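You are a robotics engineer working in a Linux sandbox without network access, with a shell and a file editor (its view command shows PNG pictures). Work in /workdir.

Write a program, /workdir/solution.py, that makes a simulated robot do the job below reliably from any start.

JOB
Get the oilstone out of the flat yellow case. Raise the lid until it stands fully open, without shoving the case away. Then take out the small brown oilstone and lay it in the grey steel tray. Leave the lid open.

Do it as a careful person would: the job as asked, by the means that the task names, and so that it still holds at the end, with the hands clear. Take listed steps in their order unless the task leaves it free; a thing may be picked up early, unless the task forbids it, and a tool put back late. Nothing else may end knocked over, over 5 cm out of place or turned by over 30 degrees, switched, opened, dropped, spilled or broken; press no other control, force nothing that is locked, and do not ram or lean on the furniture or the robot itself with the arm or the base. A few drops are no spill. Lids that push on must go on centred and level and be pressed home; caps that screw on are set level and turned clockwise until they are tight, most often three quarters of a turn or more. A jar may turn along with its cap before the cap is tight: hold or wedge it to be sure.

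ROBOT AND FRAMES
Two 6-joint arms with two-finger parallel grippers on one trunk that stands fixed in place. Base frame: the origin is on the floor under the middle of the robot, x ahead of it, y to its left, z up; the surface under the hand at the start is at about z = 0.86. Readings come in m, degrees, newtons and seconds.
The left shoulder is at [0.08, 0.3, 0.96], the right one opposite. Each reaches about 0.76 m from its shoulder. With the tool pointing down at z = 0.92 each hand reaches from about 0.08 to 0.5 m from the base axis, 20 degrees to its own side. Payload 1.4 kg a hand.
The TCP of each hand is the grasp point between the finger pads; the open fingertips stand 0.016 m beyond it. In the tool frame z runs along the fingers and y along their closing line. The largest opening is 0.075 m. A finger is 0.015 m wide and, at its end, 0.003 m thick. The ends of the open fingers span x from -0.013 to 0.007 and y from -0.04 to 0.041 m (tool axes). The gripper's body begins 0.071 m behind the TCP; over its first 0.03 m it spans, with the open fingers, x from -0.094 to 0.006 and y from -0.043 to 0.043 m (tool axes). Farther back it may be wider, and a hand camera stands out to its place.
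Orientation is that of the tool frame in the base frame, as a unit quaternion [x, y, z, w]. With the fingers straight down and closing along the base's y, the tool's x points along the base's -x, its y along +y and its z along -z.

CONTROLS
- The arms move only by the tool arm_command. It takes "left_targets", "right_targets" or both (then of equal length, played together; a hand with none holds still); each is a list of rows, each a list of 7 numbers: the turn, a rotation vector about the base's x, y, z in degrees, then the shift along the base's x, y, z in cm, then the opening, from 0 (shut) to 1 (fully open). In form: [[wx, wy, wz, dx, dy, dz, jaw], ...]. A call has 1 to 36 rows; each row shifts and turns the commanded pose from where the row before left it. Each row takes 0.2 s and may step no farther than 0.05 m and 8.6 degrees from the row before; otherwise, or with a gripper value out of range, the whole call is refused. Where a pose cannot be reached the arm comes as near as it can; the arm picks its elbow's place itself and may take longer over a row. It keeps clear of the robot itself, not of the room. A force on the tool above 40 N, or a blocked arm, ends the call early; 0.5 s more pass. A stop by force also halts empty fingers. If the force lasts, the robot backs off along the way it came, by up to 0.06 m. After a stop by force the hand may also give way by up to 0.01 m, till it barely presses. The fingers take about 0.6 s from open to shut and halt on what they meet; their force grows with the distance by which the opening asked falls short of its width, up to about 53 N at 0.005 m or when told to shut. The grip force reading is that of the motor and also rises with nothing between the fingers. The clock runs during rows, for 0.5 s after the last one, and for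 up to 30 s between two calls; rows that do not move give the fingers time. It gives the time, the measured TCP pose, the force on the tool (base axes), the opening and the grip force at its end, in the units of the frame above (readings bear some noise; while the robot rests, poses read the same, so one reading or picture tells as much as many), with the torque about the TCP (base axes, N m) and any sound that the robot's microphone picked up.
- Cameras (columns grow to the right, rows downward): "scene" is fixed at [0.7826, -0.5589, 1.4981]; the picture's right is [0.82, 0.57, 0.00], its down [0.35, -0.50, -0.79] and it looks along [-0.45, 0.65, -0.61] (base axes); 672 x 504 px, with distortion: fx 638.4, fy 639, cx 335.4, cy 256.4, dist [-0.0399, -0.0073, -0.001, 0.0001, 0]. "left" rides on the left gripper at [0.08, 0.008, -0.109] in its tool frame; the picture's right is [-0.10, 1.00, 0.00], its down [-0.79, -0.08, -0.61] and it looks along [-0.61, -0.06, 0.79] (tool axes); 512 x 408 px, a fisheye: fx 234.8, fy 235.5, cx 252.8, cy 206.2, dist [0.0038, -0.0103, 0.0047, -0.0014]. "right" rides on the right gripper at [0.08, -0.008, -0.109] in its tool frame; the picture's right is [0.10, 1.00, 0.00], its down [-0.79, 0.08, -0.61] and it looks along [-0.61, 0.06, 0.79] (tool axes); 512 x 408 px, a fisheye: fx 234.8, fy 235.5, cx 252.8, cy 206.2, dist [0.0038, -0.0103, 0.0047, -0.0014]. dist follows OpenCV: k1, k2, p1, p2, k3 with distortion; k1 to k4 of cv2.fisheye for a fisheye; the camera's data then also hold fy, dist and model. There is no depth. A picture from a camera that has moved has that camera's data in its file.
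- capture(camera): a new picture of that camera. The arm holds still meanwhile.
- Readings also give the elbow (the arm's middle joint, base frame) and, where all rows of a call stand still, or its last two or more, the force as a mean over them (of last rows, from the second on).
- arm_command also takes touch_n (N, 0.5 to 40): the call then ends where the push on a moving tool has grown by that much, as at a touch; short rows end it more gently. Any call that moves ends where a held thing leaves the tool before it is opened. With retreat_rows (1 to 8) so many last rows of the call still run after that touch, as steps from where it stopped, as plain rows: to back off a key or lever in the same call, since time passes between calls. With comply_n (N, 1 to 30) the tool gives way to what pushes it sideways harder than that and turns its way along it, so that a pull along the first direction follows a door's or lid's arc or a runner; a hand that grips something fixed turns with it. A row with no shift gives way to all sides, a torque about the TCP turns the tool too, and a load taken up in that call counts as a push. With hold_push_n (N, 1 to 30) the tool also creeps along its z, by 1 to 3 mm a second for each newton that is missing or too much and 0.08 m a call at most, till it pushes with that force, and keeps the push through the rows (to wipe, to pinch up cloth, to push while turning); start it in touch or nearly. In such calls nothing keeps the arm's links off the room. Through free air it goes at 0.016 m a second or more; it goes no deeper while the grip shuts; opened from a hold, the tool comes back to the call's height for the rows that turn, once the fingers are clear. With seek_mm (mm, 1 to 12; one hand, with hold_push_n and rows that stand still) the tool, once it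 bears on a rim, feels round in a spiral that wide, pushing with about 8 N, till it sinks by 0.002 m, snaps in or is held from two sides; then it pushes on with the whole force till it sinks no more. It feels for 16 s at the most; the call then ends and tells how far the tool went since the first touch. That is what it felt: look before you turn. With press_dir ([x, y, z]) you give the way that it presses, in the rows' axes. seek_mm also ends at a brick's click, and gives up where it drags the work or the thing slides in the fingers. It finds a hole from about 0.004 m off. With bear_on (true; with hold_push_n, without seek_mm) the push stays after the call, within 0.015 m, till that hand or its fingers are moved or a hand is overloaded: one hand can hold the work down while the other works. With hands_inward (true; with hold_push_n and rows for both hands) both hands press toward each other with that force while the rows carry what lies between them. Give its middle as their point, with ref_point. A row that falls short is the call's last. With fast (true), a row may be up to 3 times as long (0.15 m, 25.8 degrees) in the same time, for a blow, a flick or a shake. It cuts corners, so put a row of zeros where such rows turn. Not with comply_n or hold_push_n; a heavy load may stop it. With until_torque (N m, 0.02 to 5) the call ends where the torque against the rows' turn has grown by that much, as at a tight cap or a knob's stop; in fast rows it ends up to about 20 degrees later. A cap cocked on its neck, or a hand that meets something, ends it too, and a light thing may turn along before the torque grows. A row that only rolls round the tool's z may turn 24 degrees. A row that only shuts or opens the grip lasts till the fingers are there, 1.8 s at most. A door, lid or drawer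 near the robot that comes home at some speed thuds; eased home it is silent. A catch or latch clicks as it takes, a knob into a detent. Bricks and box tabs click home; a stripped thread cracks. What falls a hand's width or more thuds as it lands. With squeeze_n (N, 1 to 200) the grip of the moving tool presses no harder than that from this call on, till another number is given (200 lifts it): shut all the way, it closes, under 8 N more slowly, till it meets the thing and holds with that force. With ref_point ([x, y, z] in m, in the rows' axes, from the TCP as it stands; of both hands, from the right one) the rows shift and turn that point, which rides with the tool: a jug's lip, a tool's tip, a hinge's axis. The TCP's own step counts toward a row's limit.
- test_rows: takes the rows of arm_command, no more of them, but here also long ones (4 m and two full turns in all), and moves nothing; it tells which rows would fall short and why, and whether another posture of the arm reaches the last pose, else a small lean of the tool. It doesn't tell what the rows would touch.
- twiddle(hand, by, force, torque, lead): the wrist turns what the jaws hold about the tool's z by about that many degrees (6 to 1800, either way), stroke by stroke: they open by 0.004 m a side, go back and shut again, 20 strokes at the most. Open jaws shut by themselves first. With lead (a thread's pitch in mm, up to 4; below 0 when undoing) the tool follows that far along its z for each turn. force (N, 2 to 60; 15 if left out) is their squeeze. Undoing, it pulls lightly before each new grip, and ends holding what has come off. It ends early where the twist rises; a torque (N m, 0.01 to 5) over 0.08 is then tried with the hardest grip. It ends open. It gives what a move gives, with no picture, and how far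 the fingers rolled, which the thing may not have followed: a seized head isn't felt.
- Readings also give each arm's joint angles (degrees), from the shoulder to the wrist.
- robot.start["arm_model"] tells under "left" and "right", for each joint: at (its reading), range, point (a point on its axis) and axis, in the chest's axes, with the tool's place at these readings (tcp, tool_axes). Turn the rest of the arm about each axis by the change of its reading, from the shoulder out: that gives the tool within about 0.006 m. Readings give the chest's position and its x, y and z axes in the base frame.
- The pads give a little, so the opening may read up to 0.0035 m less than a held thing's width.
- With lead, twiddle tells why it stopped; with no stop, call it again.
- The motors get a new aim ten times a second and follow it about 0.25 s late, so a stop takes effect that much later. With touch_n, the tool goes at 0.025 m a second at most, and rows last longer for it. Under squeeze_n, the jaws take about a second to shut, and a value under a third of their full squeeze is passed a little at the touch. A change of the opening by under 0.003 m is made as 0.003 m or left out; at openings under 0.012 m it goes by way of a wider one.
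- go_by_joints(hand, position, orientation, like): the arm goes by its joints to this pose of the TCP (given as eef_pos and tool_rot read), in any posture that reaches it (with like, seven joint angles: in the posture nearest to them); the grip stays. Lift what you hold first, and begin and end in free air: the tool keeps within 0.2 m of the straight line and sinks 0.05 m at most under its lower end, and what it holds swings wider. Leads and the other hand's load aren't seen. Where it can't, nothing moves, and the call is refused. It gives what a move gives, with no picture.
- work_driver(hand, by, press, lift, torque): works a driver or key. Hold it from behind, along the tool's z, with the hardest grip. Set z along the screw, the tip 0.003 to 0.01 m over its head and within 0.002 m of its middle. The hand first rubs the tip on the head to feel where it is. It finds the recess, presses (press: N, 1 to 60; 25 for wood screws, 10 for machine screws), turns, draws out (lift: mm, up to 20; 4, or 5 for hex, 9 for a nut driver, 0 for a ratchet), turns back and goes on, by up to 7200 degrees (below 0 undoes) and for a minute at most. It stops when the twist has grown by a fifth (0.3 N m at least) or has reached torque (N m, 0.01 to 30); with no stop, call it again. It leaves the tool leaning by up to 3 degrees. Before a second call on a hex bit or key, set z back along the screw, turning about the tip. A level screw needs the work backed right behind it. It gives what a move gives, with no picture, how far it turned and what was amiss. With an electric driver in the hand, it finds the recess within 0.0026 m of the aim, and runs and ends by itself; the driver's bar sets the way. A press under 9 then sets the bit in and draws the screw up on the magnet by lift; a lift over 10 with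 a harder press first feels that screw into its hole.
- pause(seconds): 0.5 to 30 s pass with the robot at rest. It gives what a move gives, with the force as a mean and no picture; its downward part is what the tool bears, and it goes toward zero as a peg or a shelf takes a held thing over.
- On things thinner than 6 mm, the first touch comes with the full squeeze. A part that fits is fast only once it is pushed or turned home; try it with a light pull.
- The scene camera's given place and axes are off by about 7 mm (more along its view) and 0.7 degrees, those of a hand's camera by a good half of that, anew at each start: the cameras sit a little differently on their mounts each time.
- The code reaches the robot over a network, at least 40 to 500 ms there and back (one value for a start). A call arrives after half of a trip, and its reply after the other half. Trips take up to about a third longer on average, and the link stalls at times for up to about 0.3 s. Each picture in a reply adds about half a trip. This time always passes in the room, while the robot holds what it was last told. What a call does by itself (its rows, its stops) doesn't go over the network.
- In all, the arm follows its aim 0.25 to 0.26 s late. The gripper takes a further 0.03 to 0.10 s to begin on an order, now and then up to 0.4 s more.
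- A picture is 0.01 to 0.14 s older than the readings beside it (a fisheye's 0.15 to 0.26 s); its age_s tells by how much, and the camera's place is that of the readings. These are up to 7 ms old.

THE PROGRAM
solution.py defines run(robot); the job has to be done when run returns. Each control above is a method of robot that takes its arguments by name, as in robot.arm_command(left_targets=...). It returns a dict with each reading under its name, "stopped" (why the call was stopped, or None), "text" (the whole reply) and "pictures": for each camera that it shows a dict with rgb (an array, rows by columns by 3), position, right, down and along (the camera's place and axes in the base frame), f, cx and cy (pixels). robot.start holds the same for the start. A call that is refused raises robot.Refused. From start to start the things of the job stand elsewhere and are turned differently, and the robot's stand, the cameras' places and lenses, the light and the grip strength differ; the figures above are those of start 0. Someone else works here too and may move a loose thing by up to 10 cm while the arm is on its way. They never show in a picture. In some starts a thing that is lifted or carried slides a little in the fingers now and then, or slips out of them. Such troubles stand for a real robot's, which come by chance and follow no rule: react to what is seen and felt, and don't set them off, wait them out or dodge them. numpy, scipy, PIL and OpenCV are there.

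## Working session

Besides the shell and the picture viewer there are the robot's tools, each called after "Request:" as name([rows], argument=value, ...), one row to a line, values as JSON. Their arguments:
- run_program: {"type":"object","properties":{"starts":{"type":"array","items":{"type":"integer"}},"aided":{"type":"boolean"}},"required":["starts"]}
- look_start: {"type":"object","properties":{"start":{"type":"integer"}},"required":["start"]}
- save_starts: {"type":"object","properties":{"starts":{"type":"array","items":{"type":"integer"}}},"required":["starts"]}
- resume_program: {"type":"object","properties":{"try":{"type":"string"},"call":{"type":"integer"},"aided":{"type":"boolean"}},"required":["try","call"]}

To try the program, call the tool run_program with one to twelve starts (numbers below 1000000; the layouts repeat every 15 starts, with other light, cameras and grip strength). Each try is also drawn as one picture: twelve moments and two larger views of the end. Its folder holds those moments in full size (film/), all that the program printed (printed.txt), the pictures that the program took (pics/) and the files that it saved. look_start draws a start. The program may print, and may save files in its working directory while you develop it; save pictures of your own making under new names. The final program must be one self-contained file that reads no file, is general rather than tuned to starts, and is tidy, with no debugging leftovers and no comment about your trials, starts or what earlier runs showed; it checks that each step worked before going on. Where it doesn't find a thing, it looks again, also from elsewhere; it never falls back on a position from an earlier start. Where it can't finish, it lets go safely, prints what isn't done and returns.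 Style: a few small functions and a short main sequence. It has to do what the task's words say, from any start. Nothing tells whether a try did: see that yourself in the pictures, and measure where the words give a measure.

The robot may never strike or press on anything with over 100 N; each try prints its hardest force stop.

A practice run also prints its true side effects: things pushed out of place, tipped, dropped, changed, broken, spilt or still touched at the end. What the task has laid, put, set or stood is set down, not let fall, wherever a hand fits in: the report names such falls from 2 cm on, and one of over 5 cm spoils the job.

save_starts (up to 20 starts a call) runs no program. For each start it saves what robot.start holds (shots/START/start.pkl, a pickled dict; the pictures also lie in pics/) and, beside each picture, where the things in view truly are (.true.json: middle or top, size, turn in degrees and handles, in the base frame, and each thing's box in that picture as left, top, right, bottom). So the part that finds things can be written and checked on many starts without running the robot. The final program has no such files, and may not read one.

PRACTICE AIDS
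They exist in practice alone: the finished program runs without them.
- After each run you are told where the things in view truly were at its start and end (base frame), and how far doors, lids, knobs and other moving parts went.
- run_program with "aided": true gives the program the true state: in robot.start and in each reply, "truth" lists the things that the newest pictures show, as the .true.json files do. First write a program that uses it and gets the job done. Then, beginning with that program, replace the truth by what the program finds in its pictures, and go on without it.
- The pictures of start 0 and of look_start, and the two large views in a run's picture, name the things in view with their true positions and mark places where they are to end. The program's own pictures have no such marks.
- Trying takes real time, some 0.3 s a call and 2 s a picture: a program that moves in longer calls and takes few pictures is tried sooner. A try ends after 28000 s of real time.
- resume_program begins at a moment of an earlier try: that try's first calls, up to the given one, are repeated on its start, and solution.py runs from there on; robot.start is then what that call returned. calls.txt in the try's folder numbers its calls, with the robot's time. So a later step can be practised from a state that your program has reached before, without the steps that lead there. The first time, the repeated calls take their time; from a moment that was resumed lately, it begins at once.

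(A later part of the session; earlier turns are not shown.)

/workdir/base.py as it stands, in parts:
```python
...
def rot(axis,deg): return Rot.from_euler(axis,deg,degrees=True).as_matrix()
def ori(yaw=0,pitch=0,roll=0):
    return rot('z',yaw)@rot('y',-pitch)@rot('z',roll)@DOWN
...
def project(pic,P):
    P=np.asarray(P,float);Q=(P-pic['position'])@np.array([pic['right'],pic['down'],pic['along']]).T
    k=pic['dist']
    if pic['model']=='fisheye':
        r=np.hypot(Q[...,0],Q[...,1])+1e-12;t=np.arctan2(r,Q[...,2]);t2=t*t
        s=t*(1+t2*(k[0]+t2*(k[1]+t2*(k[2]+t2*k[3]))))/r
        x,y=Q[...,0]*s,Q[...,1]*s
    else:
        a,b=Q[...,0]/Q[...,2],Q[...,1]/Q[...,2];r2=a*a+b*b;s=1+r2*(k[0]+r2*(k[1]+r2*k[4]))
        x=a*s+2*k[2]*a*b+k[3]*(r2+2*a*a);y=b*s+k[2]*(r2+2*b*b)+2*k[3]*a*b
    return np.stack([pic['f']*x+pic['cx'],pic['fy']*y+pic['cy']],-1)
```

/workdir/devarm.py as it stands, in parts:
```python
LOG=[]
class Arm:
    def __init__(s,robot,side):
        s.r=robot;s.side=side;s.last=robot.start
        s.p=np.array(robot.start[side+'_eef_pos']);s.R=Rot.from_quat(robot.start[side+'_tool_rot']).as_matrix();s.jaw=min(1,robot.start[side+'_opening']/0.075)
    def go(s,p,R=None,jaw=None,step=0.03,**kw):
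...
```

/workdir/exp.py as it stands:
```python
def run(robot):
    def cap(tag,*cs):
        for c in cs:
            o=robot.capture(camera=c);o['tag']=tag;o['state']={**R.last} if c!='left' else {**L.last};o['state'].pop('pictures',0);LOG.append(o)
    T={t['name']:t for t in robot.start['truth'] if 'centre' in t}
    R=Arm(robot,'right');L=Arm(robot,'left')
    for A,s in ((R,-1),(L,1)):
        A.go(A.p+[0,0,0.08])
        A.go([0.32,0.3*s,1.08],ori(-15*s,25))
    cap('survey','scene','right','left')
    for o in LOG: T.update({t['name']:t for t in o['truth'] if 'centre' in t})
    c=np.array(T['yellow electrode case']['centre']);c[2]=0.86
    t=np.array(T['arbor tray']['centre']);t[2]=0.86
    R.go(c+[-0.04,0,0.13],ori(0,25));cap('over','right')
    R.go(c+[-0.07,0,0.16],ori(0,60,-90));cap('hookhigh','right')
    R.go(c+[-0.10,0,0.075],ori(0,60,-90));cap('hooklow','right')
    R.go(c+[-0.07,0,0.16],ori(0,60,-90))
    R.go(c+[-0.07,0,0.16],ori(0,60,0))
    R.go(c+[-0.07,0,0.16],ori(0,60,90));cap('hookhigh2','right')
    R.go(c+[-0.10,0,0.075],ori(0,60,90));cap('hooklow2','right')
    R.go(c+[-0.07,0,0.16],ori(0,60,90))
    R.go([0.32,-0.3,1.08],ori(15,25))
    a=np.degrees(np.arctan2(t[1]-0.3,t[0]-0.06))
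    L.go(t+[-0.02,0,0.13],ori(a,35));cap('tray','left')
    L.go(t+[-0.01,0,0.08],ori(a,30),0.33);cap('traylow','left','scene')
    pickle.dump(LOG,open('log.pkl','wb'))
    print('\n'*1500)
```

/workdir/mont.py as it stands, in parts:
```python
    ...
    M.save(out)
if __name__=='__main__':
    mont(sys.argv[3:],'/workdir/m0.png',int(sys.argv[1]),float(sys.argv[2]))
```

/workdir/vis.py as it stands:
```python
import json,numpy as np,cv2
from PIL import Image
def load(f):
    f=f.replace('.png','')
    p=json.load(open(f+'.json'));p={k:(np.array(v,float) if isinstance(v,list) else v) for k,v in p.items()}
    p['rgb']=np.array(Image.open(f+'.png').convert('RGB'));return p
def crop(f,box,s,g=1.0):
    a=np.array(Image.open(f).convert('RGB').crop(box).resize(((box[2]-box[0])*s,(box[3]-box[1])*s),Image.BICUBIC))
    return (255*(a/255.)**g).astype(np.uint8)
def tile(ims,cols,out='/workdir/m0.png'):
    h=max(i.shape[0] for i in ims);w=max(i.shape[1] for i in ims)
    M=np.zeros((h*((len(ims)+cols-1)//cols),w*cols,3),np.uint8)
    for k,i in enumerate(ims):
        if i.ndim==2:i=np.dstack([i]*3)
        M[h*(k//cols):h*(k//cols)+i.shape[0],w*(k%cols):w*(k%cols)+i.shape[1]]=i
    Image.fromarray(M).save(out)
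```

View /workdir/m0.png

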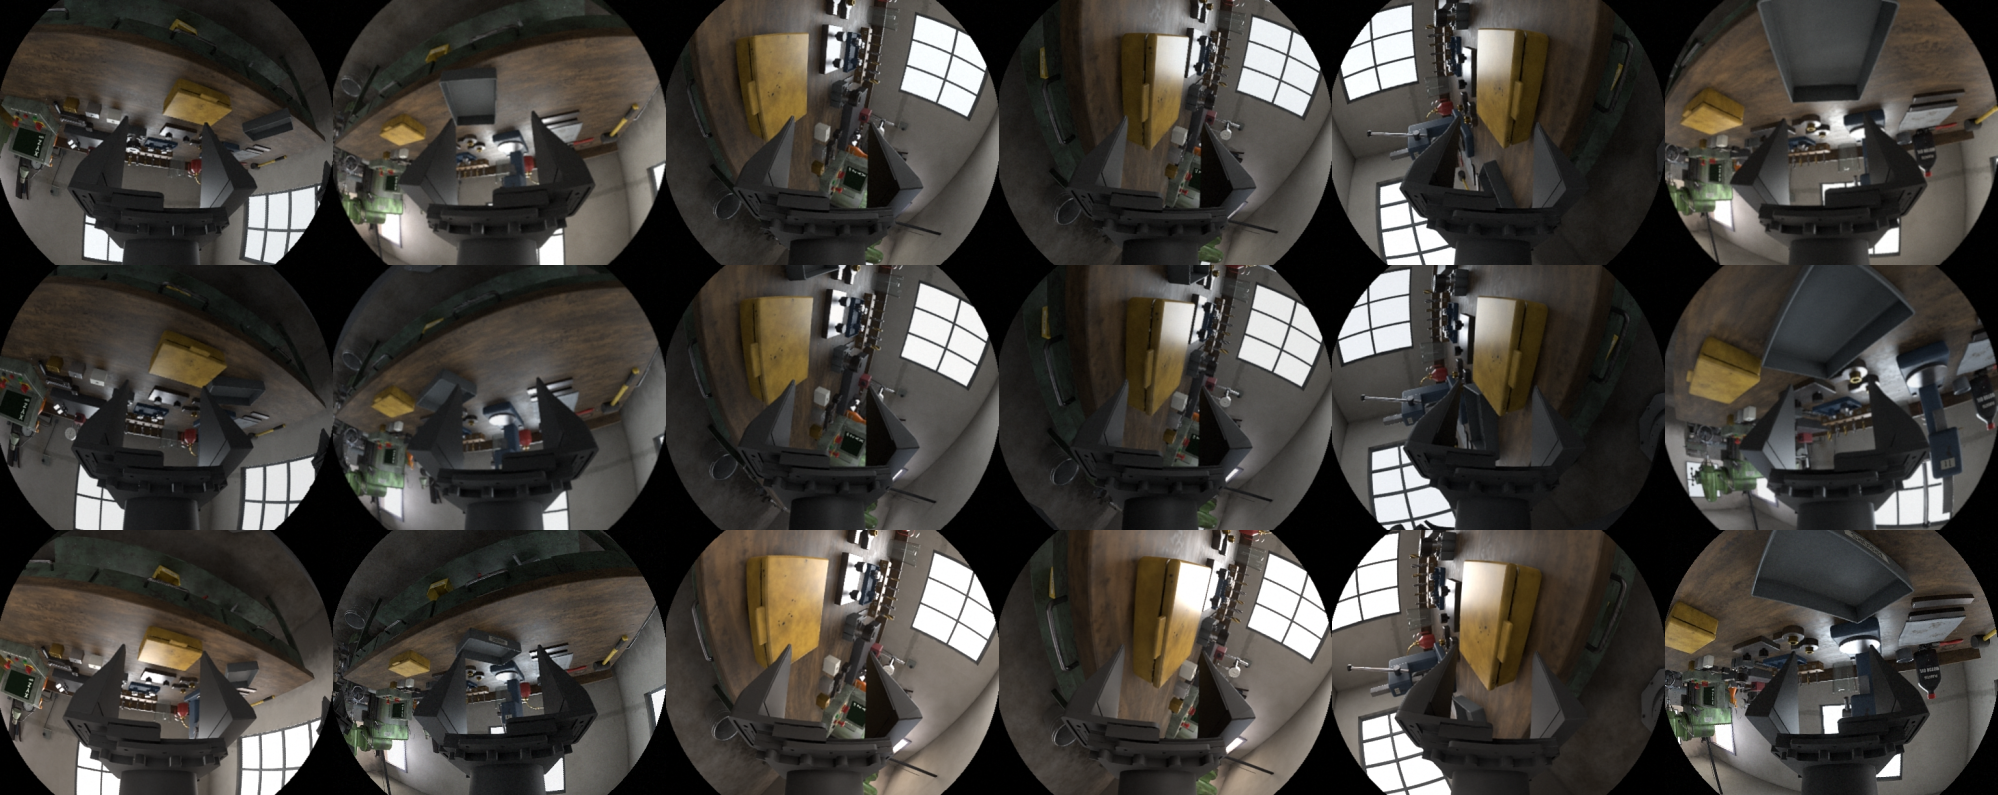

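```bash
cd /workdir; cat > fit0.py <<'E'
from base import *
from vis import *
from scipy.optimize import least_squares
np.set_printoptions(precision=1,suppress=True,linewidth=200)
def block(x0,x1,hy,z0,z1,r=0):
    a=np.radians([0,45,90]) if r else np.zeros(1)
    pts=[]
    for sx,cx in((-1,x0+r),(1,x1-r)):
        for sy in(-1,1):
            for t in a:
                for z in(z0,z1): pts.append([cx+sx*r*np.cos(t),sy*(hy-r+r*np.sin(t)),z])
    return np.array(pts)
def outline(pic,parts,gap=4):
    c=np.vstack(parts).mean(0)-pic['position'];w=c/np.linalg.norm(c)
    u=np.cross(pic['down'],w);u/=np.linalg.norm(u);B=np.array([u,np.cross(w,u),w])
    def flat(P):
        Q=(P-pic['position'])@B.T;return (1000*Q[:,:2]/np.maximum(Q[:,2:],1e-3)).astype(np.float32)
    V=np.vstack(parts);F=flat(V);px=project(pic,V);off=np.cumsum([0]+[len(p) for p in parts])
    hulls=[o+cv2.convexHull(F[o:e],returnPoints=False).ravel() for o,e in zip(off,off[1:])]
    I,J,T=[],[],[]
    for h in hulls:
        for i,j in zip(h,np.roll(h,-1)):
            n=int(np.linalg.norm(px[i]-px[j])/gap)
            t=(np.arange(n)+.5)/max(n,1)
            for tt,q in zip(t,flat(V[i]+t[:,None]*(V[j]-V[i]))):
                if all(g is h or cv2.pointPolygonTest(F[g],tuple(map(float,q)),True)<-6 for g in hulls):
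                    I.append(i);J.append(j);T.append(tt)
    I,J,T=np.array(I),np.array(J),np.array(T)[:,None]
    P=V[I]+T*(V[J]-V[I]);q=project(pic,P);d=project(pic,P+1e-3*(V[J]-V[I]))-q
    n=np.stack([d[:,1],-d[:,0]],1);n/=np.linalg.norm(n,axis=1)[:,None]
    return I,J,T,q,n
def sample(img,q): return cv2.remap(img,q[...,0].astype(np.float32),q[...,1].astype(np.float32),cv2.INTER_LINEAR)
def yellow(rgb):
    a=cv2.GaussianBlur(rgb.astype(np.float32),(0,0),0.7)
    return (a[...,1]-a[...,2])/(a.sum(2)+20)
def edges(pic,q,n,reach):
    rgb=cv2.GaussianBlur(pic['rgb'].astype(np.float32),(0,0),0.7)
    Y=np.clip((yellow(pic['rgb'])-0.08)/0.08,0,1)
    s=np.arange(-reach-4,reach+4.1,0.5);Q=q[:,None]+s[None,:,None]*n[:,None]
    p=sample(Y,Q);c=np.cumsum(p,1);k=8
    sc=(2*c[:,k:-k]-c[:,:-2*k]-c[:,2*k:])/k;ss=s[k:-k]+.25
    b=(sc-0.1*abs(ss)/reach).argmax(1);d=ss[b];w=sc[np.arange(len(b)),b]
    # subpixel by colour mix
    s2=np.arange(-3,3.1,.5);C=sample(rgb,q[:,None]+(d[:,None]+s2)[...,None]*n[:,None])
    a,z=C[:,:2].mean(1),C[:,-2:].mean(1);m=((C-z[:,None])*(a-z)[:,None]).sum(2)/(((a-z)**2).sum(1)[:,None]+1)
    d=d+np.clip(m,0,1).sum(1)*.5-3.25
    return d,(w>0.35)&(z[:,0]>1.05*z[:,2])
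D0=np.array([0.007,-0.06,0.06,0.085,0.039,0.049,-0.075,0.025,0.040,0.044,0.0])
def case(D):
    b=block(-.06,.06,.085,0,.036,D[0]);b[::2,:2]-=np.sign(b[::2,:2])*D[10]
    return [b,block(D[1],D[2],D[3],D[4],D[5]),block(D[6],-.055,D[7],D[8],D[9])]
def world(x,c,tcp,D):
    R=Rot.from_rotvec(x[3:]).as_matrix()   # true hand = R,(tcp+x[:3])
    return [(p+c-tcp-x[:3])@R+tcp for p in case(D)]
def fit(pic,c,tcp,D,x=None,sched=(25,15,8,4,3)):
    x=np.zeros(6) if x is None else x
    for reach in sched:
        I,J,T,q,n=outline(pic,world(x,c,tcp,D));d,ok=edges(pic,q,n,reach)
        I,J,T,q,n,d=[a[ok] for a in(I,J,T,q,n,d)]
        def res(x,D=D):
            V=np.vstack(world(x,c,tcp,D));return np.r_[((project(pic,V[I]+T*(V[J]-V[I]))-q)*n).sum(1)-d,x[:3]/0.03,x[3:]/0.15]
        r=least_squares(res,x,loss='cauchy',f_scale=reach/5,x_scale=[.01]*3+[.05]*3);x=r.x
    return x,res,np.median(abs(r.fun)),ok.mean()
def data():
    out=[]
    for s in (2,3,4,7,9,14):
        L=pickle.load(open(f'runs/004_start{s}/log.pkl','rb'))
        T={t['name']:t for o in L for t in o['truth'] if 'centre' in t}
        c=np.array(T['yellow electrode case']['centre']);c[2]=.86
        for o in L:
            cam,p=list(o['pictures'].items())[0]
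            if cam=='left' and o['tag']=='traylow':continue
            if cam=='scene' and (s in(4,14) or o['tag']!='survey'):continue
            out.append((s,o['tag'],cam,p,c,np.array(o['state'][cam+'_eef_pos']) if cam!='scene' else c))
    return out
if __name__=='__main__':
    A=data();D=D0.copy();X=[None]*len(A)
    for it in range(3):
        F=[fit(p,c,t,D,x,(25,15,8,4,3) if x is None else (3,)) for (s,tag,cam,p,c,t),x in zip(A,X)];X=[f[0] for f in F]
        H=np.eye(len(D))/0.003**2;g=(D-D0)/0.003**2
        for (x,res,m,o),a in zip(F,A):
            if a[2]=='left':continue
            r=res(x,D);w=1/np.sqrt(1+(r/.6)**2)
            Jx=np.array([(res(x+e*1e-5,D)-r)/1e-5 for e in np.eye(6)]).T*w[:,None];Jd=np.array([(res(x,D+e*1e-5)-r)/1e-5 for e in np.eye(len(D))]).T*w[:,None]
            Jd=Jd-Jx@np.linalg.lstsq(Jx,Jd,rcond=None)[0];H+=Jd.T@Jd;g+=Jd.T@(r*w)
        D=D-np.linalg.solve(H,g);print(D*1000,np.sqrt(np.diag(np.linalg.inv(H)))*1000)
    ims=[]
    for (s,tag,cam,p,c,t),(x,res,m,o) in zip(A,F):
        print(s,tag,cam,x[:3]*1000,np.degrees(x[3:]),round(m,2),round(o,2))
        if s==3 and cam=='right':
            im=cv2.resize(p['rgb'],None,fx=2,fy=2,interpolation=cv2.INTER_CUBIC)
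            for q in outline(p,world(x,c,t,D))[3]: cv2.circle(im,tuple(np.round(q*2+.5).astype(int)),1,(0,255,255),-1)
            ims.append(im[40:520,200:800])
    tile(ims,3)
E
python3 fit0.py
```

```text
[  6.8 -59.5  59.2  84.3  38.   48.3 -73.2  24.7  40.   43.9  -0. ] [0.5 0.4 0.6 0.3 0.5 0.3 1.5 1.8 3.  2.  0.2]
[  7.2 -59.2  58.7  83.8  37.5  47.8 -72.8  24.4  40.   43.2  -0. ] [0.5 0.3 0.6 0.4 0.5 0.3 1.4 1.8 3.  2.  0.2]
[  7.3 -59.2  58.4  83.5  37.7  47.7 -72.9  24.5  40.   42.7  -0.1] [0.5 0.3 0.6 0.3 1.2 0.3 1.3 1.8 3.  2.  0.2]
2 survey scene [ 0.5 17.1  5.7] [-0.9 -0.6  0. ] 0.1 1.0
2 survey right [-7.4 -4.3  5.9] [-0.5 -3.9 -0.7] 0.11 0.86
2 survey left [-1.6  5.   5.4] [ 0.3 -1.6  0.7] 0.16 1.0
2 over right [-6.9  2.6  3.3] [ 0.7 -4.3 -0.9] 0.14 0.74
2 hookhigh right [-11.3   3.6  16.7] [ 1.8 -2.5 -0.2] 0.16 0.75
2 hooklow right [-11.    5.1  12.4] [ 1.3 -3.6 -0.8] 0.15 0.66
2 hookhigh2 right [-11.5   3.8  13.3] [ 1.2 -3.3 -1.2] 0.12 0.73
2 hooklow2 right [-10.7   0.5  12.1] [ 2.  -3.1 -0.8] 0.13 0.75
2 tray left [-1.   6.6  5.7] [-0.2 -1.2  0.8] 0.18 0.97
3 survey scene [-6.8  3.  10.5] [-0.4  1.6  0.1] 0.12 1.0
3 survey right [-10.3  -4.7   5.7] [-1.4 -2.3  0.7] 0.1 0.77
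3 survey left [-5.1  3.8 -4.2] [ 1.3  2.2 -1.8] 0.17 1.0
3 over right [-9.3 -0.5  5.7] [-0.8 -2.4  0.5] 0.15 0.73
3 hookhigh right [-14.2   2.9  10.1] [-0.2 -2.4  0.4] 0.12 0.73
3 hooklow right [-12.3   6.1   8. ] [-1.  -2.4 -0.4] 0.16 0.58
3 hookhigh2 right [-14.3   0.2  10.1] [-1.3 -3.1 -0.8] 0.1 0.64
3 hooklow2 right [-10.3  -2.5  12. ] [-0.6 -1.8 -0.3] 0.14 0.7
3 tray left [-0.7  8.7 -9.2] [ 3.1  0.9 -1.2] 0.21 0.91
4 survey right [-2.   0.2 -5.5] [-0.   2.5 -0.2] 0.19 0.8
4 survey left [-5.3  8.4 -6.2] [-1.5  3.   1.1] 0.18 0.8
4 over right [-1.5 -3.6 -7.7] [-0.7  1.8 -0.7] 0.15 0.77
4 hookhigh right [  2.4  -6.1 -10.6] [-0.   1.2  0.4] 0.14 0.71
4 hooklow right [ 4.8 -5.1 -9.7] [-0.8  1.5 -0.3] 0.14 0.78
4 hookhigh2 right [171.3  33.2  -9.5] [-14.5  67.2  -3.5] 0.38 0.47
4 hooklow2 right [  4.9  -7.9 -11.2] [-1.   2.5  0.1] 0.17 0.72
4 tray left [-10.6  10.7  -6.8] [-0.5  3.   1.6] 0.17 0.81
7 survey scene [-10.3   5.4   7.4] [-0.3  3.4 -0.2] 0.09 0.99
7 survey right [-5.8 -1.7 -6.2] [-0.3  1.3  1.2] 0.12 0.74
7 survey left [-2.5  3.5  6.6] [-0.4 -2.5 -1.2] 0.14 1.0
7 over right [-4.  -1.8 -7.9] [-1.2  0.9  0.7] 0.15 0.77
7 hookhigh right [  0.4  -0.1 -12.6] [-1.6  1.   0.3] 0.12 0.71
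7 hooklow right [  3.4   0.2 -11.5] [-1.9  1.8 -0.3] 0.13 0.78
7 hookhigh2 right [  0.7   0.  -10. ] [-2.3  1.5  0. ] 0.09 0.74
7 hooklow2 right [ 3.6 -2.9 -9.2] [-1.8  2.4  0.5] 0.12 0.76
7 tray left [-9.5 -7.3 -0.3] [-1.  -2.8 -1.1] 0.24 0.81
9 survey scene [9.2 2.6 5.3] [ 0.6  3.7 -0.1] 0.11 1.0
9 survey right [-4.1  5.4 -8.3] [-0.3  2.1  1.4] 0.15 0.76
9 survey left [-3.8  4.8 -2.1] [0.8 2.8 0.6] 0.15 1.0
9 over right [-2.1 -0.8 -8.4] [-0.5  2.8  1.6] 0.12 0.7
9 hookhigh right [  2.3  -0.1 -16.5] [-1.1  3.   1.5] 0.12 0.7
9 hooklow right [-21.  -15.3 -44.5] [  2.4 -27.8  11. ] 0.38 0.73
9 hookhigh2 right [  4.7   0.5 -17.2] [-3.4  2.6  1. ] 0.11 0.71
9 hooklow2 right [  6.8  -2.7 -16.1] [-2.9  3.1  1.5] 0.22 0.73
9 tray left [ -0.2   8.4 -10.8] [2.1 1.7 0.9] 0.25 0.9
14 survey right [-5.4 -1.9 -0.5] [-0.8  0.6  3.5] 0.14 0.64
14 survey left [-3.  10.8 -7.8] [ 1.5  2.8 -0.6] 0.25 0.82
14 over right [-4.7 -5.6 -1.9] [-1.2  0.9  3.5] 0.14 0.7
14 hookhigh right [ -7.3   1.1 -13.9] [-3.2  0.9  2.3] 0.11 0.68
14 hooklow right [ -5.    3.6 -13.7] [-3.8  1.7  1.6] 0.17 0.64
14 hookhigh2 right [ 0.8  0.5 -3.9] [-4.2  1.5  2.5] 0.1 0.7
14 hooklow2 right [ 2.6 -1.8 -3.3] [-3.9  2.1  2.8] 0.14 0.73
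14 tray left [-0.9 17.2 -8.7] [ 3.   2.3 -0.1] 0.2 0.9
```

View /workdir/m0.png

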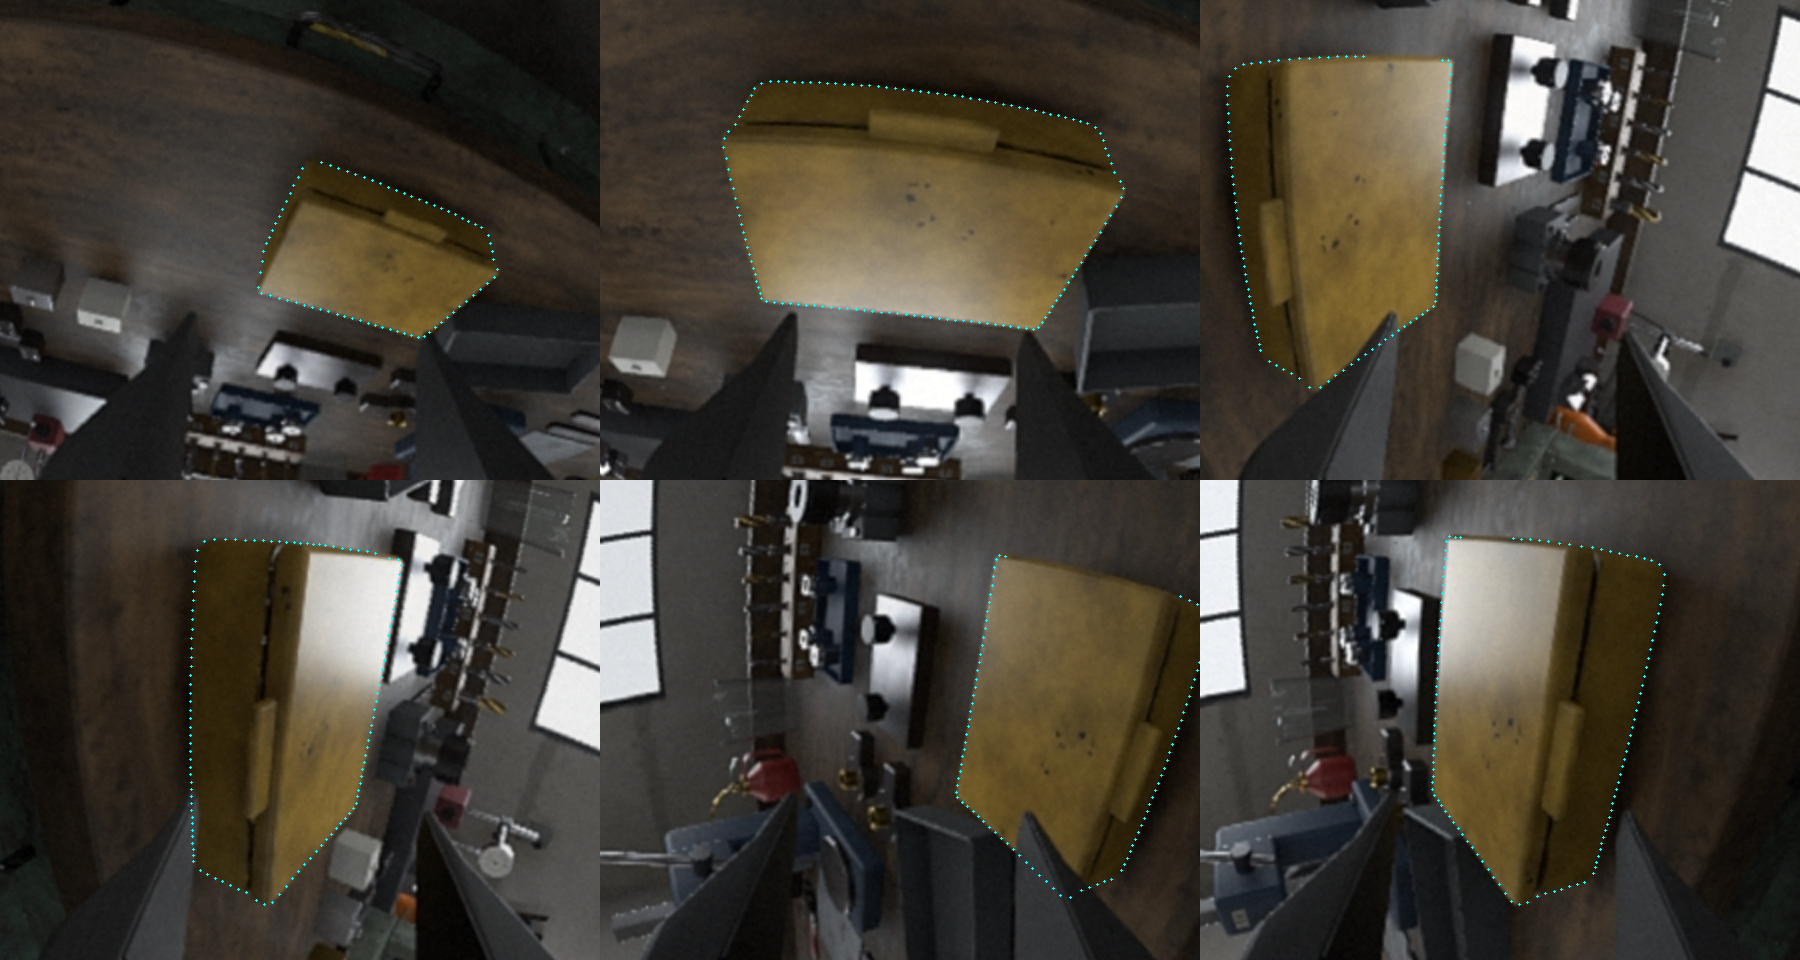

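```bash
cd /workdir; cat > exp.py <<'E'
def run(robot):
    def cap(tag,*cs):
        for c in cs:
            o=robot.capture(camera=c);o['tag']=tag;o['state']={**R.last} if c!='left' else {**L.last};o['state'].pop('pictures',0);LOG.append(o)
            T.update({t['name']:t for t in o['truth'] if 'centre' in t})
        return o['pictures'][c]
    T={t['name']:t for t in robot.start['truth'] if 'centre' in t}
    R=Arm(robot,'right');L=Arm(robot,'left')
    rd=lambda:np.array(R.last['right_eef_pos'])
    def settle(p,O,jaw=None,step=0.01):
        R.go(p,O,jaw,step=step)
        for i in range(3):
            e=p-rd()
            if np.linalg.norm(e)<0.0015:break
            R.go(R.p+0.8*e,step=step)
    for A,s in ((R,-1),(L,1)):
        A.go(A.p+[0,0,0.08])
        A.go([0.32,0.3*s,1.08],ori(-15*s,25))
    cap('survey','scene','right','left')
    c=np.array(T['yellow electrode case']['centre']);c[2]=0.86
    t=np.array(T['arbor tray']['centre']);t[2]=0.86
    D=np.array([7.5,-59.2,58.6,83.6,38,47.7,-73,24.5,40,43.5,0])/1000
    R.go(c+[-0.02,0,0.09],ori(0,15));x=fit(cap('over','right'),c,rd(),D)[0]
    O=ori(0,62,-90)
    R.go(c+[-0.09,0,0.14],O);x=fit(cap('hookhigh','right'),c,rd(),D,x,(12,6,3,3))[0]
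    print('x',x[:3]*1000,np.degrees(x[3:]))
    low=1 if O[2,1]<0 else -1
    tip=O@[0,0.0375*low,0.016]
    Oc=Rot.from_rotvec(-x[3:]).as_matrix()@O
    settle(c+[-0.090,0,0.024]-tip-x[:3],Oc)
    x=fit(cap('hooklow','right'),c,rd(),D,x,(6,3,3))[0]
    print('x',x[:3]*1000,np.degrees(x[3:]))
    settle(c+[-0.063,0,0.024]-tip-x[:3],Oc,step=0.005);cap('hook','right')
    piv=c+[0.0625,0,0.037]
    for k in range(30):
        now=rd()+x[:3]+tip-piv;a=np.degrees(np.arctan2(now[2],-now[0]))
        print('  tip angle %.1f r %.1f'%(a,1000*np.hypot(now[0],now[2])))
        if k%3==2: cap('lift','right')
        if a>109.5:break
        b=min(a+(5 if a<20 else 10),112);r=np.interp(b,[35,65],[0.1255,0.110])
        goal=r*np.array([-np.cos(np.radians(b)),0,np.sin(np.radians(b))])
        R.go(R.p+goal-now,step=0.005)
    R.go(R.p+[-0.03,0,0],step=0.005)
    R.go(c+[-0.07,0,0.17]);cap('open','right')
    R.go(c+[-0.05,0,0.14],ori(0,20));cap('open2','right','left','scene')
    c=np.array(T['yellow electrode case']['centre']);c[2]=0.86
    G=rot('y',-10 if c[0]>0.55 else -3)@ori(90,30)
    R.go(c+[-0.06,0,0.12],rot('y',-8)@G)
    R.go(c+[-0.015,-0.03,0.085],rot('y',-5)@G)
    global case
    shut=case
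    def case(D):
        p=shut(D);h=np.array([0.0625,0,0.037]);return [p[0]]+[(q-h)@rot('y',T['electrode case lid']['now']).T+h for q in p[1:]]
    x=fit(cap('pregrasp','right'),c,rd(),D,x*0.5,(20,12,6,3,3))[0]
    print('x',x[:3]*1000,np.degrees(x[3:]))
    if T['electrode case lid']['now']>90 and np.linalg.norm(x[:3])<0.03:
        st=np.array(T['oilstone']['centre'])
        R.go(st+[0,0,0.05]-x[:3],G,0.7)
        settle(st+[0,0,0.010]-x[:3],G);cap('grasp','right')
        R.go(R.p,jaw=0);cap('held','right');print(T['oilstone'])
        R.go(R.p+[-0.01,0,0.07],rot('y',-5)@G,step=0.01);cap('held','right');print(T['oilstone'])
        m=np.array([c[0]-0.01,(c[1]+t[1])/2-0.01,0.86])
        R.go(m+[-0.03,0,0.09],ori(20,30));cap('held','right');print(T['oilstone'])
        R.go(m+[0,0,0.08]-x[:3],ori(10,30))
        for z in (0.03,0.024,0.018,0.012,0.006):R.go(m+[0,0,z]-x[:3],step=0.006)
        R.go(R.p,jaw=0.7);R.go(R.p+[-0.01,0,0.09],step=0.01);cap('bench','right')
        R.go([0.32,-0.3,1.08],ori(15,25));cap('benchfar','right','scene','left')
        L.go(m+[-0.04,0.02,0.14],ori(-20,20));cap('bench','left')
        L.go(m+[-0.02,0.0,0.085],ori(10,25));cap('bench','left')
    pickle.dump(LOG,open('log.pkl','wb'))
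    print('.'*1500)
E
(cat base.py; sed -n '3,/^def data/p' fit0.py | grep -v '^def data' | sed 's/precision=1/precision=4/'; cat devarm.py exp.py) > solution.py
```

```text
(no output)
```

Request:
run_program(starts=[0,7,11,8], aided=true)

```text
start 0: the program ran to its end; ended at 90 s after 76 calls; force stops 0; side effects: none; picture: runs/005_start0/film.png
truly, at the start (base frame, m): electrode case lid middle [0.519, -0.15, 0.904], turned to -0.0 degrees (shut 0.0, open 110.0); oilstone middle [0.52, -0.15, 0.875], turned -90.0 degrees; arbor tray top [0.526, 0.172, 0.864], turned -171.0 degrees; arbor tray middle [0.526, 0.172, 0.88], turned -171.0 degrees; yellow electrode case middle [0.52, -0.15, 0.878], turned -90.0 degrees; left bench drawer middle [0.58, 0.28, 0.71], slid to 0.0 (shut 0.0, open 0.36); middle bench drawer middle [0.58, -0.2, 0.71], slid to 0.0 (shut 0.0, open 0.36); bright burr middle [0.71, 0.341, 0.866], slid to -0.0 (shut 0.0, open 0.003); nylon blank middle [0.71, -0.38, 0.882], turned -90.0 degrees; nylon pip middle [0.71, -0.38, 0.904], slid to -0.0 (shut 0.0, open 0.005); steel flat middle [0.71, 0.42, 0.866], turned -90.0 degrees; aluminium blank middle [0.695, -0.46, 0.882], turned -90.0 degrees; dull burr middle [0.77, 0.341, 0.866], slid to 0.0 (shut 0.0, open 0.003); knurled nut middle [0.75, -0.15, 0.898], turned -90.0 degrees; brass blank middle [0.69, -0.55, 0.882], turned -90.0 degrees; brass pip middle [0.69, -0.55, 0.904], slid to 0.0 (shut 0.0, open 0.005)
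truly, at the end (base frame, m): electrode case lid middle [0.611, -0.15, 0.954], turned to 110.0 degrees (shut 0.0, open 110.0); oilstone middle [0.513, 0.004, 0.871], turned -171.0 degrees; arbor tray top [0.526, 0.172, 0.864], turned -171.0 degrees; arbor tray middle [0.526, 0.172, 0.88], turned -171.0 degrees; yellow electrode case middle [0.52, -0.15, 0.878], turned -90.0 degrees; front bush middle [0.73, 0.05, 0.886], slid to 0.0 (shut 0.0, open 0.016); steel link middle [0.73, 0.034, 0.871], turned -90.0 degrees; knurled nut middle [0.75, -0.07, 0.898], turned -90.0 degrees; fixture plate middle [0.75, -0.11, 0.882], turned -90.0 degrees; knurled nut middle [0.75, -0.15, 0.898], turned -90.0 degrees; middle bench drawer middle [0.58, -0.2, 0.71], slid to 0.0 (shut 0.0, open 0.36); rear bush middle [0.82, 0.05, 0.886], slid to 0.0 (shut 0.0, open 0.016); steel link middle [0.82, 0.034, 0.871], turned -90.0 degrees; left bench drawer middle [0.58, 0.28, 0.71], slid to 0.0 (shut 0.0, open 0.36); bright burr middle [0.71, 0.341, 0.866], slid to -0.0 (shut 0.0, open 0.003); press ram middle [0.82, 0.2, 1.102], slid to 0.0 (shut 0.0, open 0.06)
truly, parts that move: electrode case lid turns from 0 (shut) to 110 (open) degrees: -0 at the start, -0 to 110 on the way, 110 at the end; left bench drawer slides from 0 (shut) to 360 (open) mm: 0 at the start, 0 to 0 on the way, 0 at the end; middle bench drawer slides from 0 (shut) to 360 (open) mm: 0 at the start, 0 to 0 on the way, 0 at the end; bright burr slides from 0 (shut) to 3 (open) mm: -0 at the start, -0 to -0 on the way, -0 at the end; nylon pip slides from 0 (shut) to 5 (open) mm: -0 at the start, -0 to -0 on the way, -0 at the end; dull burr slides from 0 (shut) to 3 (open) mm: 0 at the start, 0 to 0 on the way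, 0 at the end; brass pip slides from 0 (shut) to 5 (open) mm: 0 at the start, 0 to 0 on the way, 0 at the end; front bush slides from 0 (shut) to 16 (open) mm: 0 at the start, 0 to 0 on the way, 0 at the end
110.0 [[0.52, -0.15, 0.878], -90.0, 0]
right cmd [0.5149 0.0062 0.8733] err [ 0.4  3.1 17.2] [ 0.6 -1.2  0.7] F [5.5, 4.8, 7.8] 0.0246 None {} lid 110.0 [[0.52, -0.15, 0.878], -90.0, 0]
right cmd [0.5149 0.0062 0.8733] err [ 0.1  3.3 17.9] [ 0.4 -1.3  0.8] F [1.2, 1.6, 0.3] 0.0526 None {'left_mean force': [1.31, -0.24, 1.24], 'right_mean force': [1.04, 0.95, 0.32]} lid 110.0 [[0.52, -0.15, 0.878], -90.0, 0]
right cmd [0.5049 0.0062 0.9633] err [-0.8 -1.5  4.5] [ 0.3 -0.6  0.4] F [-6.5, -5.7, -2.4] 0.0526 None {} lid 110.0 [[0.52, -0.15, 0.878], -90.0, 0]
right cmd [ 0.32 -0.3   1.08] err [-0.6 -1.3 -4.1] [-0.2  0.5 -0.2] F [-0.3, 2.2, -4.6] 0.0526 None {} lid 110.0 [[0.52, -0.15, 0.878], -90.0, 0]
left cmd [0.47  0.021 1.   ] err [ 13.1 -10.9   7.4] [-3.1 -4.6 -0.3] F [-4.6, 3.8, -2.1] 0.0749 None {} lid 110.0 [[0.52, -0.15, 0.878], -90.0, 0]
left cmd [0.49  0.001 0.945] err [-0.8  0.1  6.2] [-0.5 -0.1 -0.1] F [1.5, -0.2, 0.0] 0.0749 None {} lid 110.0 [[0.52, -0.15, 0.878], -90.0, 0]
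............................................................................................................................................................................................................................................................................................................................................................................................................................................................................................................................................................................................................................................................................................................................................................................................................................................................................................................................................................................................................................................................................................................................................................................................................................................................................................................................................................................................................................................................................................................................................................

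start 7: the program ran to its end; ended at 90 s after 75 calls; force stops 0; side effects: none; picture: runs/005_start7/film.png
truly, at the start (base frame, m): electrode case lid middle [0.569, -0.2, 0.904], turned to -0.0 degrees (shut 0.0, open 110.0); oilstone middle [0.57, -0.2, 0.875], turned -90.0 degrees; arbor tray top [0.63, 0.16, 0.864], turned -144.0 degrees; yellow electrode case middle [0.57, -0.2, 0.878], turned -90.0 degrees; arbor tray middle [0.63, 0.16, 0.88], turned -144.0 degrees; middle bench drawer middle [0.63, -0.25, 0.71], slid to 0.0 (shut 0.0, open 0.36); left bench drawer middle [0.63, 0.23, 0.71], slid to 0.0 (shut 0.0, open 0.36); bright burr middle [0.76, 0.291, 0.866], slid to -0.0 (shut 0.0, open 0.003); steel flat middle [0.76, 0.37, 0.866], turned -90.0 degrees; nylon blank middle [0.76, -0.43, 0.882], turned -90.0 degrees; aluminium blank middle [0.745, -0.51, 0.882], turned -90.0 degrees; knurled nut middle [0.8, -0.2, 0.898], turned -90.0 degrees; fixture plate middle [0.8, -0.16, 0.882], turned -90.0 degrees; steel flat middle [0.82, 0.37, 0.866], turned -90.0 degrees; knurled nut middle [0.8, -0.12, 0.898], turned -90.0 degrees
truly, at the end (base frame, m): electrode case lid middle [0.661, -0.2, 0.954], turned to 110.0 degrees (shut 0.0, open 110.0); oilstone middle [0.56, -0.028, 0.871], turned -169.0 degrees; arbor tray top [0.63, 0.16, 0.864], turned -144.0 degrees; arbor tray middle [0.63, 0.16, 0.88], turned -144.0 degrees; yellow electrode case middle [0.57, -0.2, 0.878], turned -90.0 degrees; front bush middle [0.78, 0.0, 0.886], slid to 0.0 (shut 0.0, open 0.016); steel link middle [0.78, -0.016, 0.871], turned -90.0 degrees; knurled nut middle [0.8, -0.12, 0.898], turned -90.0 degrees; left bench drawer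 middle [0.63, 0.23, 0.71], slid to 0.0 (shut 0.0, open 0.36); fixture plate middle [0.8, -0.16, 0.882], turned -90.0 degrees; bright burr middle [0.76, 0.291, 0.866], slid to -0.0 (shut 0.0, open 0.003); rear bush middle [0.87, 0.0, 0.886], slid to 0.0 (shut 0.0, open 0.016); steel link middle [0.87, -0.016, 0.871], turned -90.0 degrees; middle bench drawer middle [0.63, -0.25, 0.71], slid to 0.0 (shut 0.0, open 0.36); press ram middle [0.87, 0.15, 1.102], slid to 0.0 (shut 0.0, open 0.06); steel flat middle [0.76, 0.37, 0.866], turned -90.0 degrees
truly, parts that move: electrode case lid turns from 0 (shut) to 110 (open) degrees: -0 at the start, -0 to 110 on the way, 110 at the end; middle bench drawer slides from 0 (shut) to 360 (open) mm: 0 at the start, 0 to 0 on the way, 0 at the end; left bench drawer slides from 0 (shut) to 360 (open) mm: 0 at the start, 0 to 0 on the way, 0 at the end; bright burr slides from 0 (shut) to 3 (open) mm: -0 at the start, -0 to -0 on the way, -0 at the end; front bush slides from 0 (shut) to 16 (open) mm: 0 at the start, 0 to 0 on the way, 0 at the end; aluminium pip slides from 0 (shut) to 5 (open) mm: -0 at the start, -0 to -0 on the way, -0 at the end; brass pip slides from 0 (shut) to 5 (open) mm: 0 at the start, 0 to 0 on the way, 0 at the end; rear bush slides from 0 (shut) to 16 (open) mm: 0 at the start, 0 to 0 on the way, 0 at the end
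 -0.2, 0.878], -90.0, 0]
right cmd [ 0.5629 -0.0286  0.872 ] err [-2.4  3.5 16.2] [ 0.8 -0.7  0.4] F [-0.7, -0.7, -0.3] 0.0526 None {'left_mean force': [0.43, -0.83, 0.57], 'right_mean force': [-2.21, -0.79, -0.12]} lid 110.0 [[0.57, -0.2, 0.878], -90.0, 0]
right cmd [ 0.5529 -0.0286  0.962 ] err [-3.  -1.4  3.7] [ 0.4 -0.7  0.3] F [-4.7, -3.8, -0.1] 0.0526 None {} lid 110.0 [[0.57, -0.2, 0.878], -90.0, 0]
right cmd [ 0.32 -0.3   1.08] err [2.1 0.2 0.1] [-0.2 -0.3 -0.3] F [3.6, 1.4, 2.9] 0.0526 None {} lid 110.0 [[0.57, -0.2, 0.878], -90.0, 0]
left cmd [ 0.52 -0.01  1.  ] err [-38.1  64.6  22.4] [-1.1 -2.   1.2] F [-2.9, 2.7, -0.9] 0.0749 None {'left hand out of reach, approached as far as the arm can': 'row 11 (row 11: joint 4 at its end (1 is at the shoulder); short by 0.018 m and 0.0 degrees)'} lid 110.0 [[0.57, -0.2, 0.878], -90.0, 0]
left cmd [ 0.54  -0.03   0.945] err [-40.6  65.9  24.8] [-0.4 -1.4  0.8] F [0.9, 0.1, 2.0] 0.0749 None {} lid 110.0 [[0.57, -0.2, 0.878], -90.0, 0]
.........................................................................................................................................................................................................................................................................................................................................................................................................................................................................................................................................................................................................................................................................................................................................................................................................................................................................................................................................................................................................................................................................................................................................................................................................................................................................................................................................................................................................................................................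...................................................................................................

start 11: the program ran to its end; ended at 108 s after 77 calls; force stops 0; side effects: yellow case was pushed out of place; picture: runs/005_start11/film.png
truly, at the start (base frame, m): electrode case lid middle [0.519, -0.25, 0.904], turned to -0.0 degrees (shut 0.0, open 110.0); oilstone middle [0.52, -0.25, 0.875], turned -90.0 degrees; arbor tray top [0.521, 0.162, 0.864], turned -107.0 degrees; yellow electrode case middle [0.52, -0.25, 0.878], turned -90.0 degrees; arbor tray middle [0.521, 0.162, 0.88], turned -107.0 degrees; middle bench drawer middle [0.58, -0.3, 0.71], slid to 0.0 (shut 0.0, open 0.36); left bench drawer middle [0.58, 0.18, 0.71], slid to 0.0 (shut 0.0, open 0.36); steel flat middle [0.71, 0.32, 0.866], turned -90.0 degrees; bright burr middle [0.71, 0.241, 0.866], slid to -0.0 (shut 0.0, open 0.003); knurled nut middle [0.75, -0.25, 0.898], turned -90.0 degrees; nylon blank middle [0.71, -0.48, 0.882], turned -90.0 degrees; nylon pip middle [0.71, -0.48, 0.904], slid to -0.0 (shut 0.0, open 0.005); fixture plate middle [0.75, -0.21, 0.882], turned -90.0 degrees; steel flat middle [0.77, 0.32, 0.866], turned -90.0 degrees; knurled nut middle [0.75, -0.17, 0.898], turned -90.0 degrees; dull burr middle [0.77, 0.241, 0.866], slid to 0.0 (shut 0.0, open 0.003)
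truly, at the end (base frame, m): electrode case lid middle [0.641, -0.219, 0.954], turned to 110.0 degrees (shut 0.0, open 110.0); oilstone middle [0.515, -0.219, 0.875], turned -103.0 degrees; arbor tray top [0.521, 0.162, 0.864], turned -107.0 degrees; arbor tray middle [0.521, 0.162, 0.88], turned -107.0 degrees; yellow electrode case middle [0.552, -0.202, 0.878], turned -101.0 degrees; front bush middle [0.73, -0.05, 0.886], slid to 0.0 (shut 0.0, open 0.016); steel link middle [0.73, -0.066, 0.871], turned -90.0 degrees; left bench drawer middle [0.58, 0.18, 0.71], slid to 0.0 (shut 0.0, open 0.36); knurled nut middle [0.75, -0.17, 0.898], turned -90.0 degrees; bright burr middle [0.71, 0.241, 0.866], slid to -0.0 (shut 0.0, open 0.003); fixture plate middle [0.75, -0.21, 0.882], turned -90.0 degrees; rear bush middle [0.82, -0.05, 0.886], slid to 0.0 (shut 0.0, open 0.016); steel link middle [0.82, -0.066, 0.871], turned -90.0 degrees; knurled nut middle [0.75, -0.25, 0.898], turned -90.0 degrees; press ram middle [0.82, 0.1, 1.102], slid to 0.0 (shut 0.0, open 0.06); middle bench drawer middle [0.58, -0.3, 0.71], slid to 0.0 (shut 0.0, open 0.36)
truly, parts that move: electrode case lid turns from 0 (shut) to 110 (open) degrees: -0 at the start, -0 to 110 on the way, 110 at the end; middle bench drawer slides from 0 (shut) to 360 (open) mm: 0 at the start, 0 to 0 on the way, 0 at the end; left bench drawer slides from 0 (shut) to 360 (open) mm: 0 at the start, 0 to 0 on the way, 0 at the end; bright burr slides from 0 (shut) to 3 (open) mm: -0 at the start, -0 to -0 on the way, -0 at the end; nylon pip slides from 0 (shut) to 5 (open) mm: -0 at the start, -0 to -0 on the way, -0 at the end; dull burr slides from 0 (shut) to 3 (open) mm: 0 at the start, 0 to 0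 on the way, 0 at the end; front bush slides from 0 (shut) to 16 (open) mm: 0 at the start, 0 to 0 on the way, 0 at the end; aluminium pip slides from 0 (shut) to 5 (open) mm: -0 at the start, -0 to -0 on the way, -0 at the end
]
right cmd [ 0.5185 -0.0469  0.8687] err [-1.4 -1.9 15.3] [-0.1 -0.9  0.4] F [0.6, -0.4, 0.7] 0.0521 None {'left_mean force': [2.19, -0.59, 1.96], 'right_mean force': [0.36, -0.29, 1.0]} lid 110.0 [[0.552, -0.202, 0.878], -101.0, 0]
right cmd [ 0.5085 -0.0469  0.9587] err [-1.6 -2.6 -9.1] [-0.7  0.6  0.5] F [1.5, -0.5, -1.3] 0.0521 None {} lid 110.0 [[0.552, -0.202, 0.878], -101.0, 0]
right cmd [ 0.32 -0.3   1.08] err [ 0.1 -0.1 -4.2] [-0.1  0.4 -0.1] F [0.7, 0.7, -3.3] 0.0521 None {} lid 110.0 [[0.552, -0.202, 0.878], -101.0, 0]
left cmd [ 0.473  -0.0345  1.    ] err [-9.2 35.9 14.3] [-2.5 -3.5  0.4] F [-4.2, 2.4, -1.9] 0.075 None {'left hand out of reach, approached as far as the arm can': 'row 12 (row 12: joint 4 at its end (1 is at the shoulder); short by 0.02 m and 1.0 degrees)'} lid 110.0 [[0.552, -0.202, 0.878], -101.0, 0]
left cmd [ 0.493  -0.0545  0.945 ] err [-19.7  44.2  11.6] [-0.4 -1.   0.3] F [-3.5, 4.3, -0.6] 0.075 None {} lid 110.0 [[0.552, -0.202, 0.878], -101.0, 0]
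............................................................................................................................................................................................................................................................................................................................................................................................................................................................................................................................................................................................................................................................................................................................................................................................................................................................................................................................................................................................................................................................................................................................................................................................................................................................................................................................................................................................................................................................................................................................................................

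start 8: the program ran to its end; ended at 102 s after 78 calls; force stops 0; side effects: none; picture: runs/005_start8/film.png
truly, at the start (base frame, m): electrode case lid middle [0.519, -0.15, 0.904], turned to -0.0 degrees (shut 0.0, open 110.0); oilstone middle [0.52, -0.15, 0.875], turned -90.0 degrees; arbor tray top [0.539, 0.17, 0.864], turned 159.0 degrees; arbor tray middle [0.539, 0.17, 0.88], turned 159.0 degrees; yellow electrode case middle [0.52, -0.15, 0.878], turned -90.0 degrees; left bench drawer middle [0.58, 0.28, 0.71], slid to 0.0 (shut 0.0, open 0.36); middle bench drawer middle [0.58, -0.2, 0.71], slid to 0.0 (shut 0.0, open 0.36); bright burr middle [0.71, 0.341, 0.866], slid to -0.0 (shut 0.0, open 0.003); nylon blank middle [0.71, -0.38, 0.882], turned -90.0 degrees; nylon pip middle [0.71, -0.38, 0.904], slid to -0.0 (shut 0.0, open 0.005); steel flat middle [0.71, 0.42, 0.866], turned -90.0 degrees; aluminium blank middle [0.695, -0.46, 0.882], turned -90.0 degrees; dull burr middle [0.77, 0.341, 0.866], slid to 0.0 (shut 0.0, open 0.003); knurled nut middle [0.75, -0.15, 0.898], turned -90.0 degrees; brass blank middle [0.69, -0.55, 0.882], turned -90.0 degrees; brass pip middle [0.69, -0.55, 0.904], slid to 0.0 (shut 0.0, open 0.005)
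truly, at the end (base frame, m): electrode case lid middle [0.611, -0.15, 0.954], turned to 110.0 degrees (shut 0.0, open 110.0); oilstone middle [0.506, 0.005, 0.871], turned -167.0 degrees; arbor tray top [0.539, 0.17, 0.864], turned 159.0 degrees; yellow electrode case middle [0.521, -0.15, 0.878], turned -90.0 degrees; arbor tray middle [0.539, 0.17, 0.88], turned 159.0 degrees; front bush middle [0.73, 0.05, 0.886], slid to 0.0 (shut 0.0, open 0.016); steel link middle [0.73, 0.034, 0.871], turned -90.0 degrees; knurled nut middle [0.75, -0.07, 0.898], turned -90.0 degrees; fixture plate middle [0.75, -0.11, 0.882], turned -90.0 degrees; knurled nut middle [0.75, -0.15, 0.898], turned -90.0 degrees; middle bench drawer middle [0.58, -0.2, 0.71], slid to 0.0 (shut 0.0, open 0.36); rear bush middle [0.82, 0.05, 0.886], slid to 0.0 (shut 0.0, open 0.016); steel link middle [0.82, 0.034, 0.871], turned -90.0 degrees; left bench drawer middle [0.58, 0.28, 0.71], slid to 0.0 (shut 0.0, open 0.36); bright burr middle [0.71, 0.341, 0.866], slid to -0.0 (shut 0.0, open 0.003); press ram middle [0.82, 0.2, 1.102], slid to 0.0 (shut 0.0, open 0.06)
truly, parts that move: electrode case lid turns from 0 (shut) to 110 (open) degrees: -0 at the start, -0 to 110 on the way, 110 at the end; left bench drawer slides from 0 (shut) to 360 (open) mm: 0 at the start, 0 to 0 on the way, 0 at the end; middle bench drawer slides from 0 (shut) to 360 (open) mm: 0 at the start, 0 to 0 on the way, 0 at the end; bright burr slides from 0 (shut) to 3 (open) mm: -0 at the start, -0 to -0 on the way, -0 at the end; nylon pip slides from 0 (shut) to 5 (open) mm: -0 at the start, -0 to -0 on the way, -0 at the end; dull burr slides from 0 (shut) to 3 (open) mm: 0 at the start, 0 to 0 on the way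, 0 at the end; brass pip slides from 0 (shut) to 5 (open) mm: 0 at the start, 0 to 0 on the way, 0 at the end; front bush slides from 0 (shut) to 16 (open) mm: 0 at the start, 0 to 0 on the way, 0 at the end
[0.521, -0.15, 0.878], -90.0, 0]
right cmd [0.5136 0.0004 0.8611] err [-2.6 -5.2 14.4] [-1.  -0.4  0.2] F [2.2, 1.6, 5.0] 0.0524 None {'left_mean force': [-0.09, -0.9, -0.63], 'right_mean force': [3.76, 2.46, 6.32]} lid 110.0 [[0.521, -0.15, 0.878], -90.0, 0]
right cmd [0.5036 0.0004 0.9511] err [ -0.6  -5.  -11.2] [-1.1  0.5  0.1] F [-0.3, -0.8, -3.5] 0.0525 None {} lid 110.0 [[0.521, -0.15, 0.878], -90.0, 0]
right cmd [ 0.32 -0.3   1.08] err [-1.   0.1 -5.1] [-0.3  0.5 -0.2] F [0.2, 0.3, -2.3] 0.0525 None {} lid 110.0 [[0.521, -0.15, 0.878], -90.0, 0]
left cmd [0.47 0.02 1.  ] err [-2.9  3.8  9.5] [-0.8 -1.   0. ] F [-2.6, 2.5, 0.2] 0.075 None {'left hand out of reach, approached as far as the arm can': 'row 11 (row 11: joint 4 at its end (1 is at the shoulder); short by 0.006 m and 0.0 degrees)'} lid 110.0 [[0.521, -0.15, 0.878], -90.0, 0]
left cmd [0.49  0.    0.945] err [-3.3  5.4  7. ] [-0.6 -0.6 -0.2] F [2.8, -1.4, 1.7] 0.075 None {} lid 110.0 [[0.521, -0.15, 0.878], -90.0, 0]
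............................................................................................................................................................................................................................................................................................................................................................................................................................................................................................................................................................................................................................................................................................................................................................................................................................................................................................................................................................................................................................................................................................................................................................................................................................................................................................................................................................................................................................................................................................................................................................
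```

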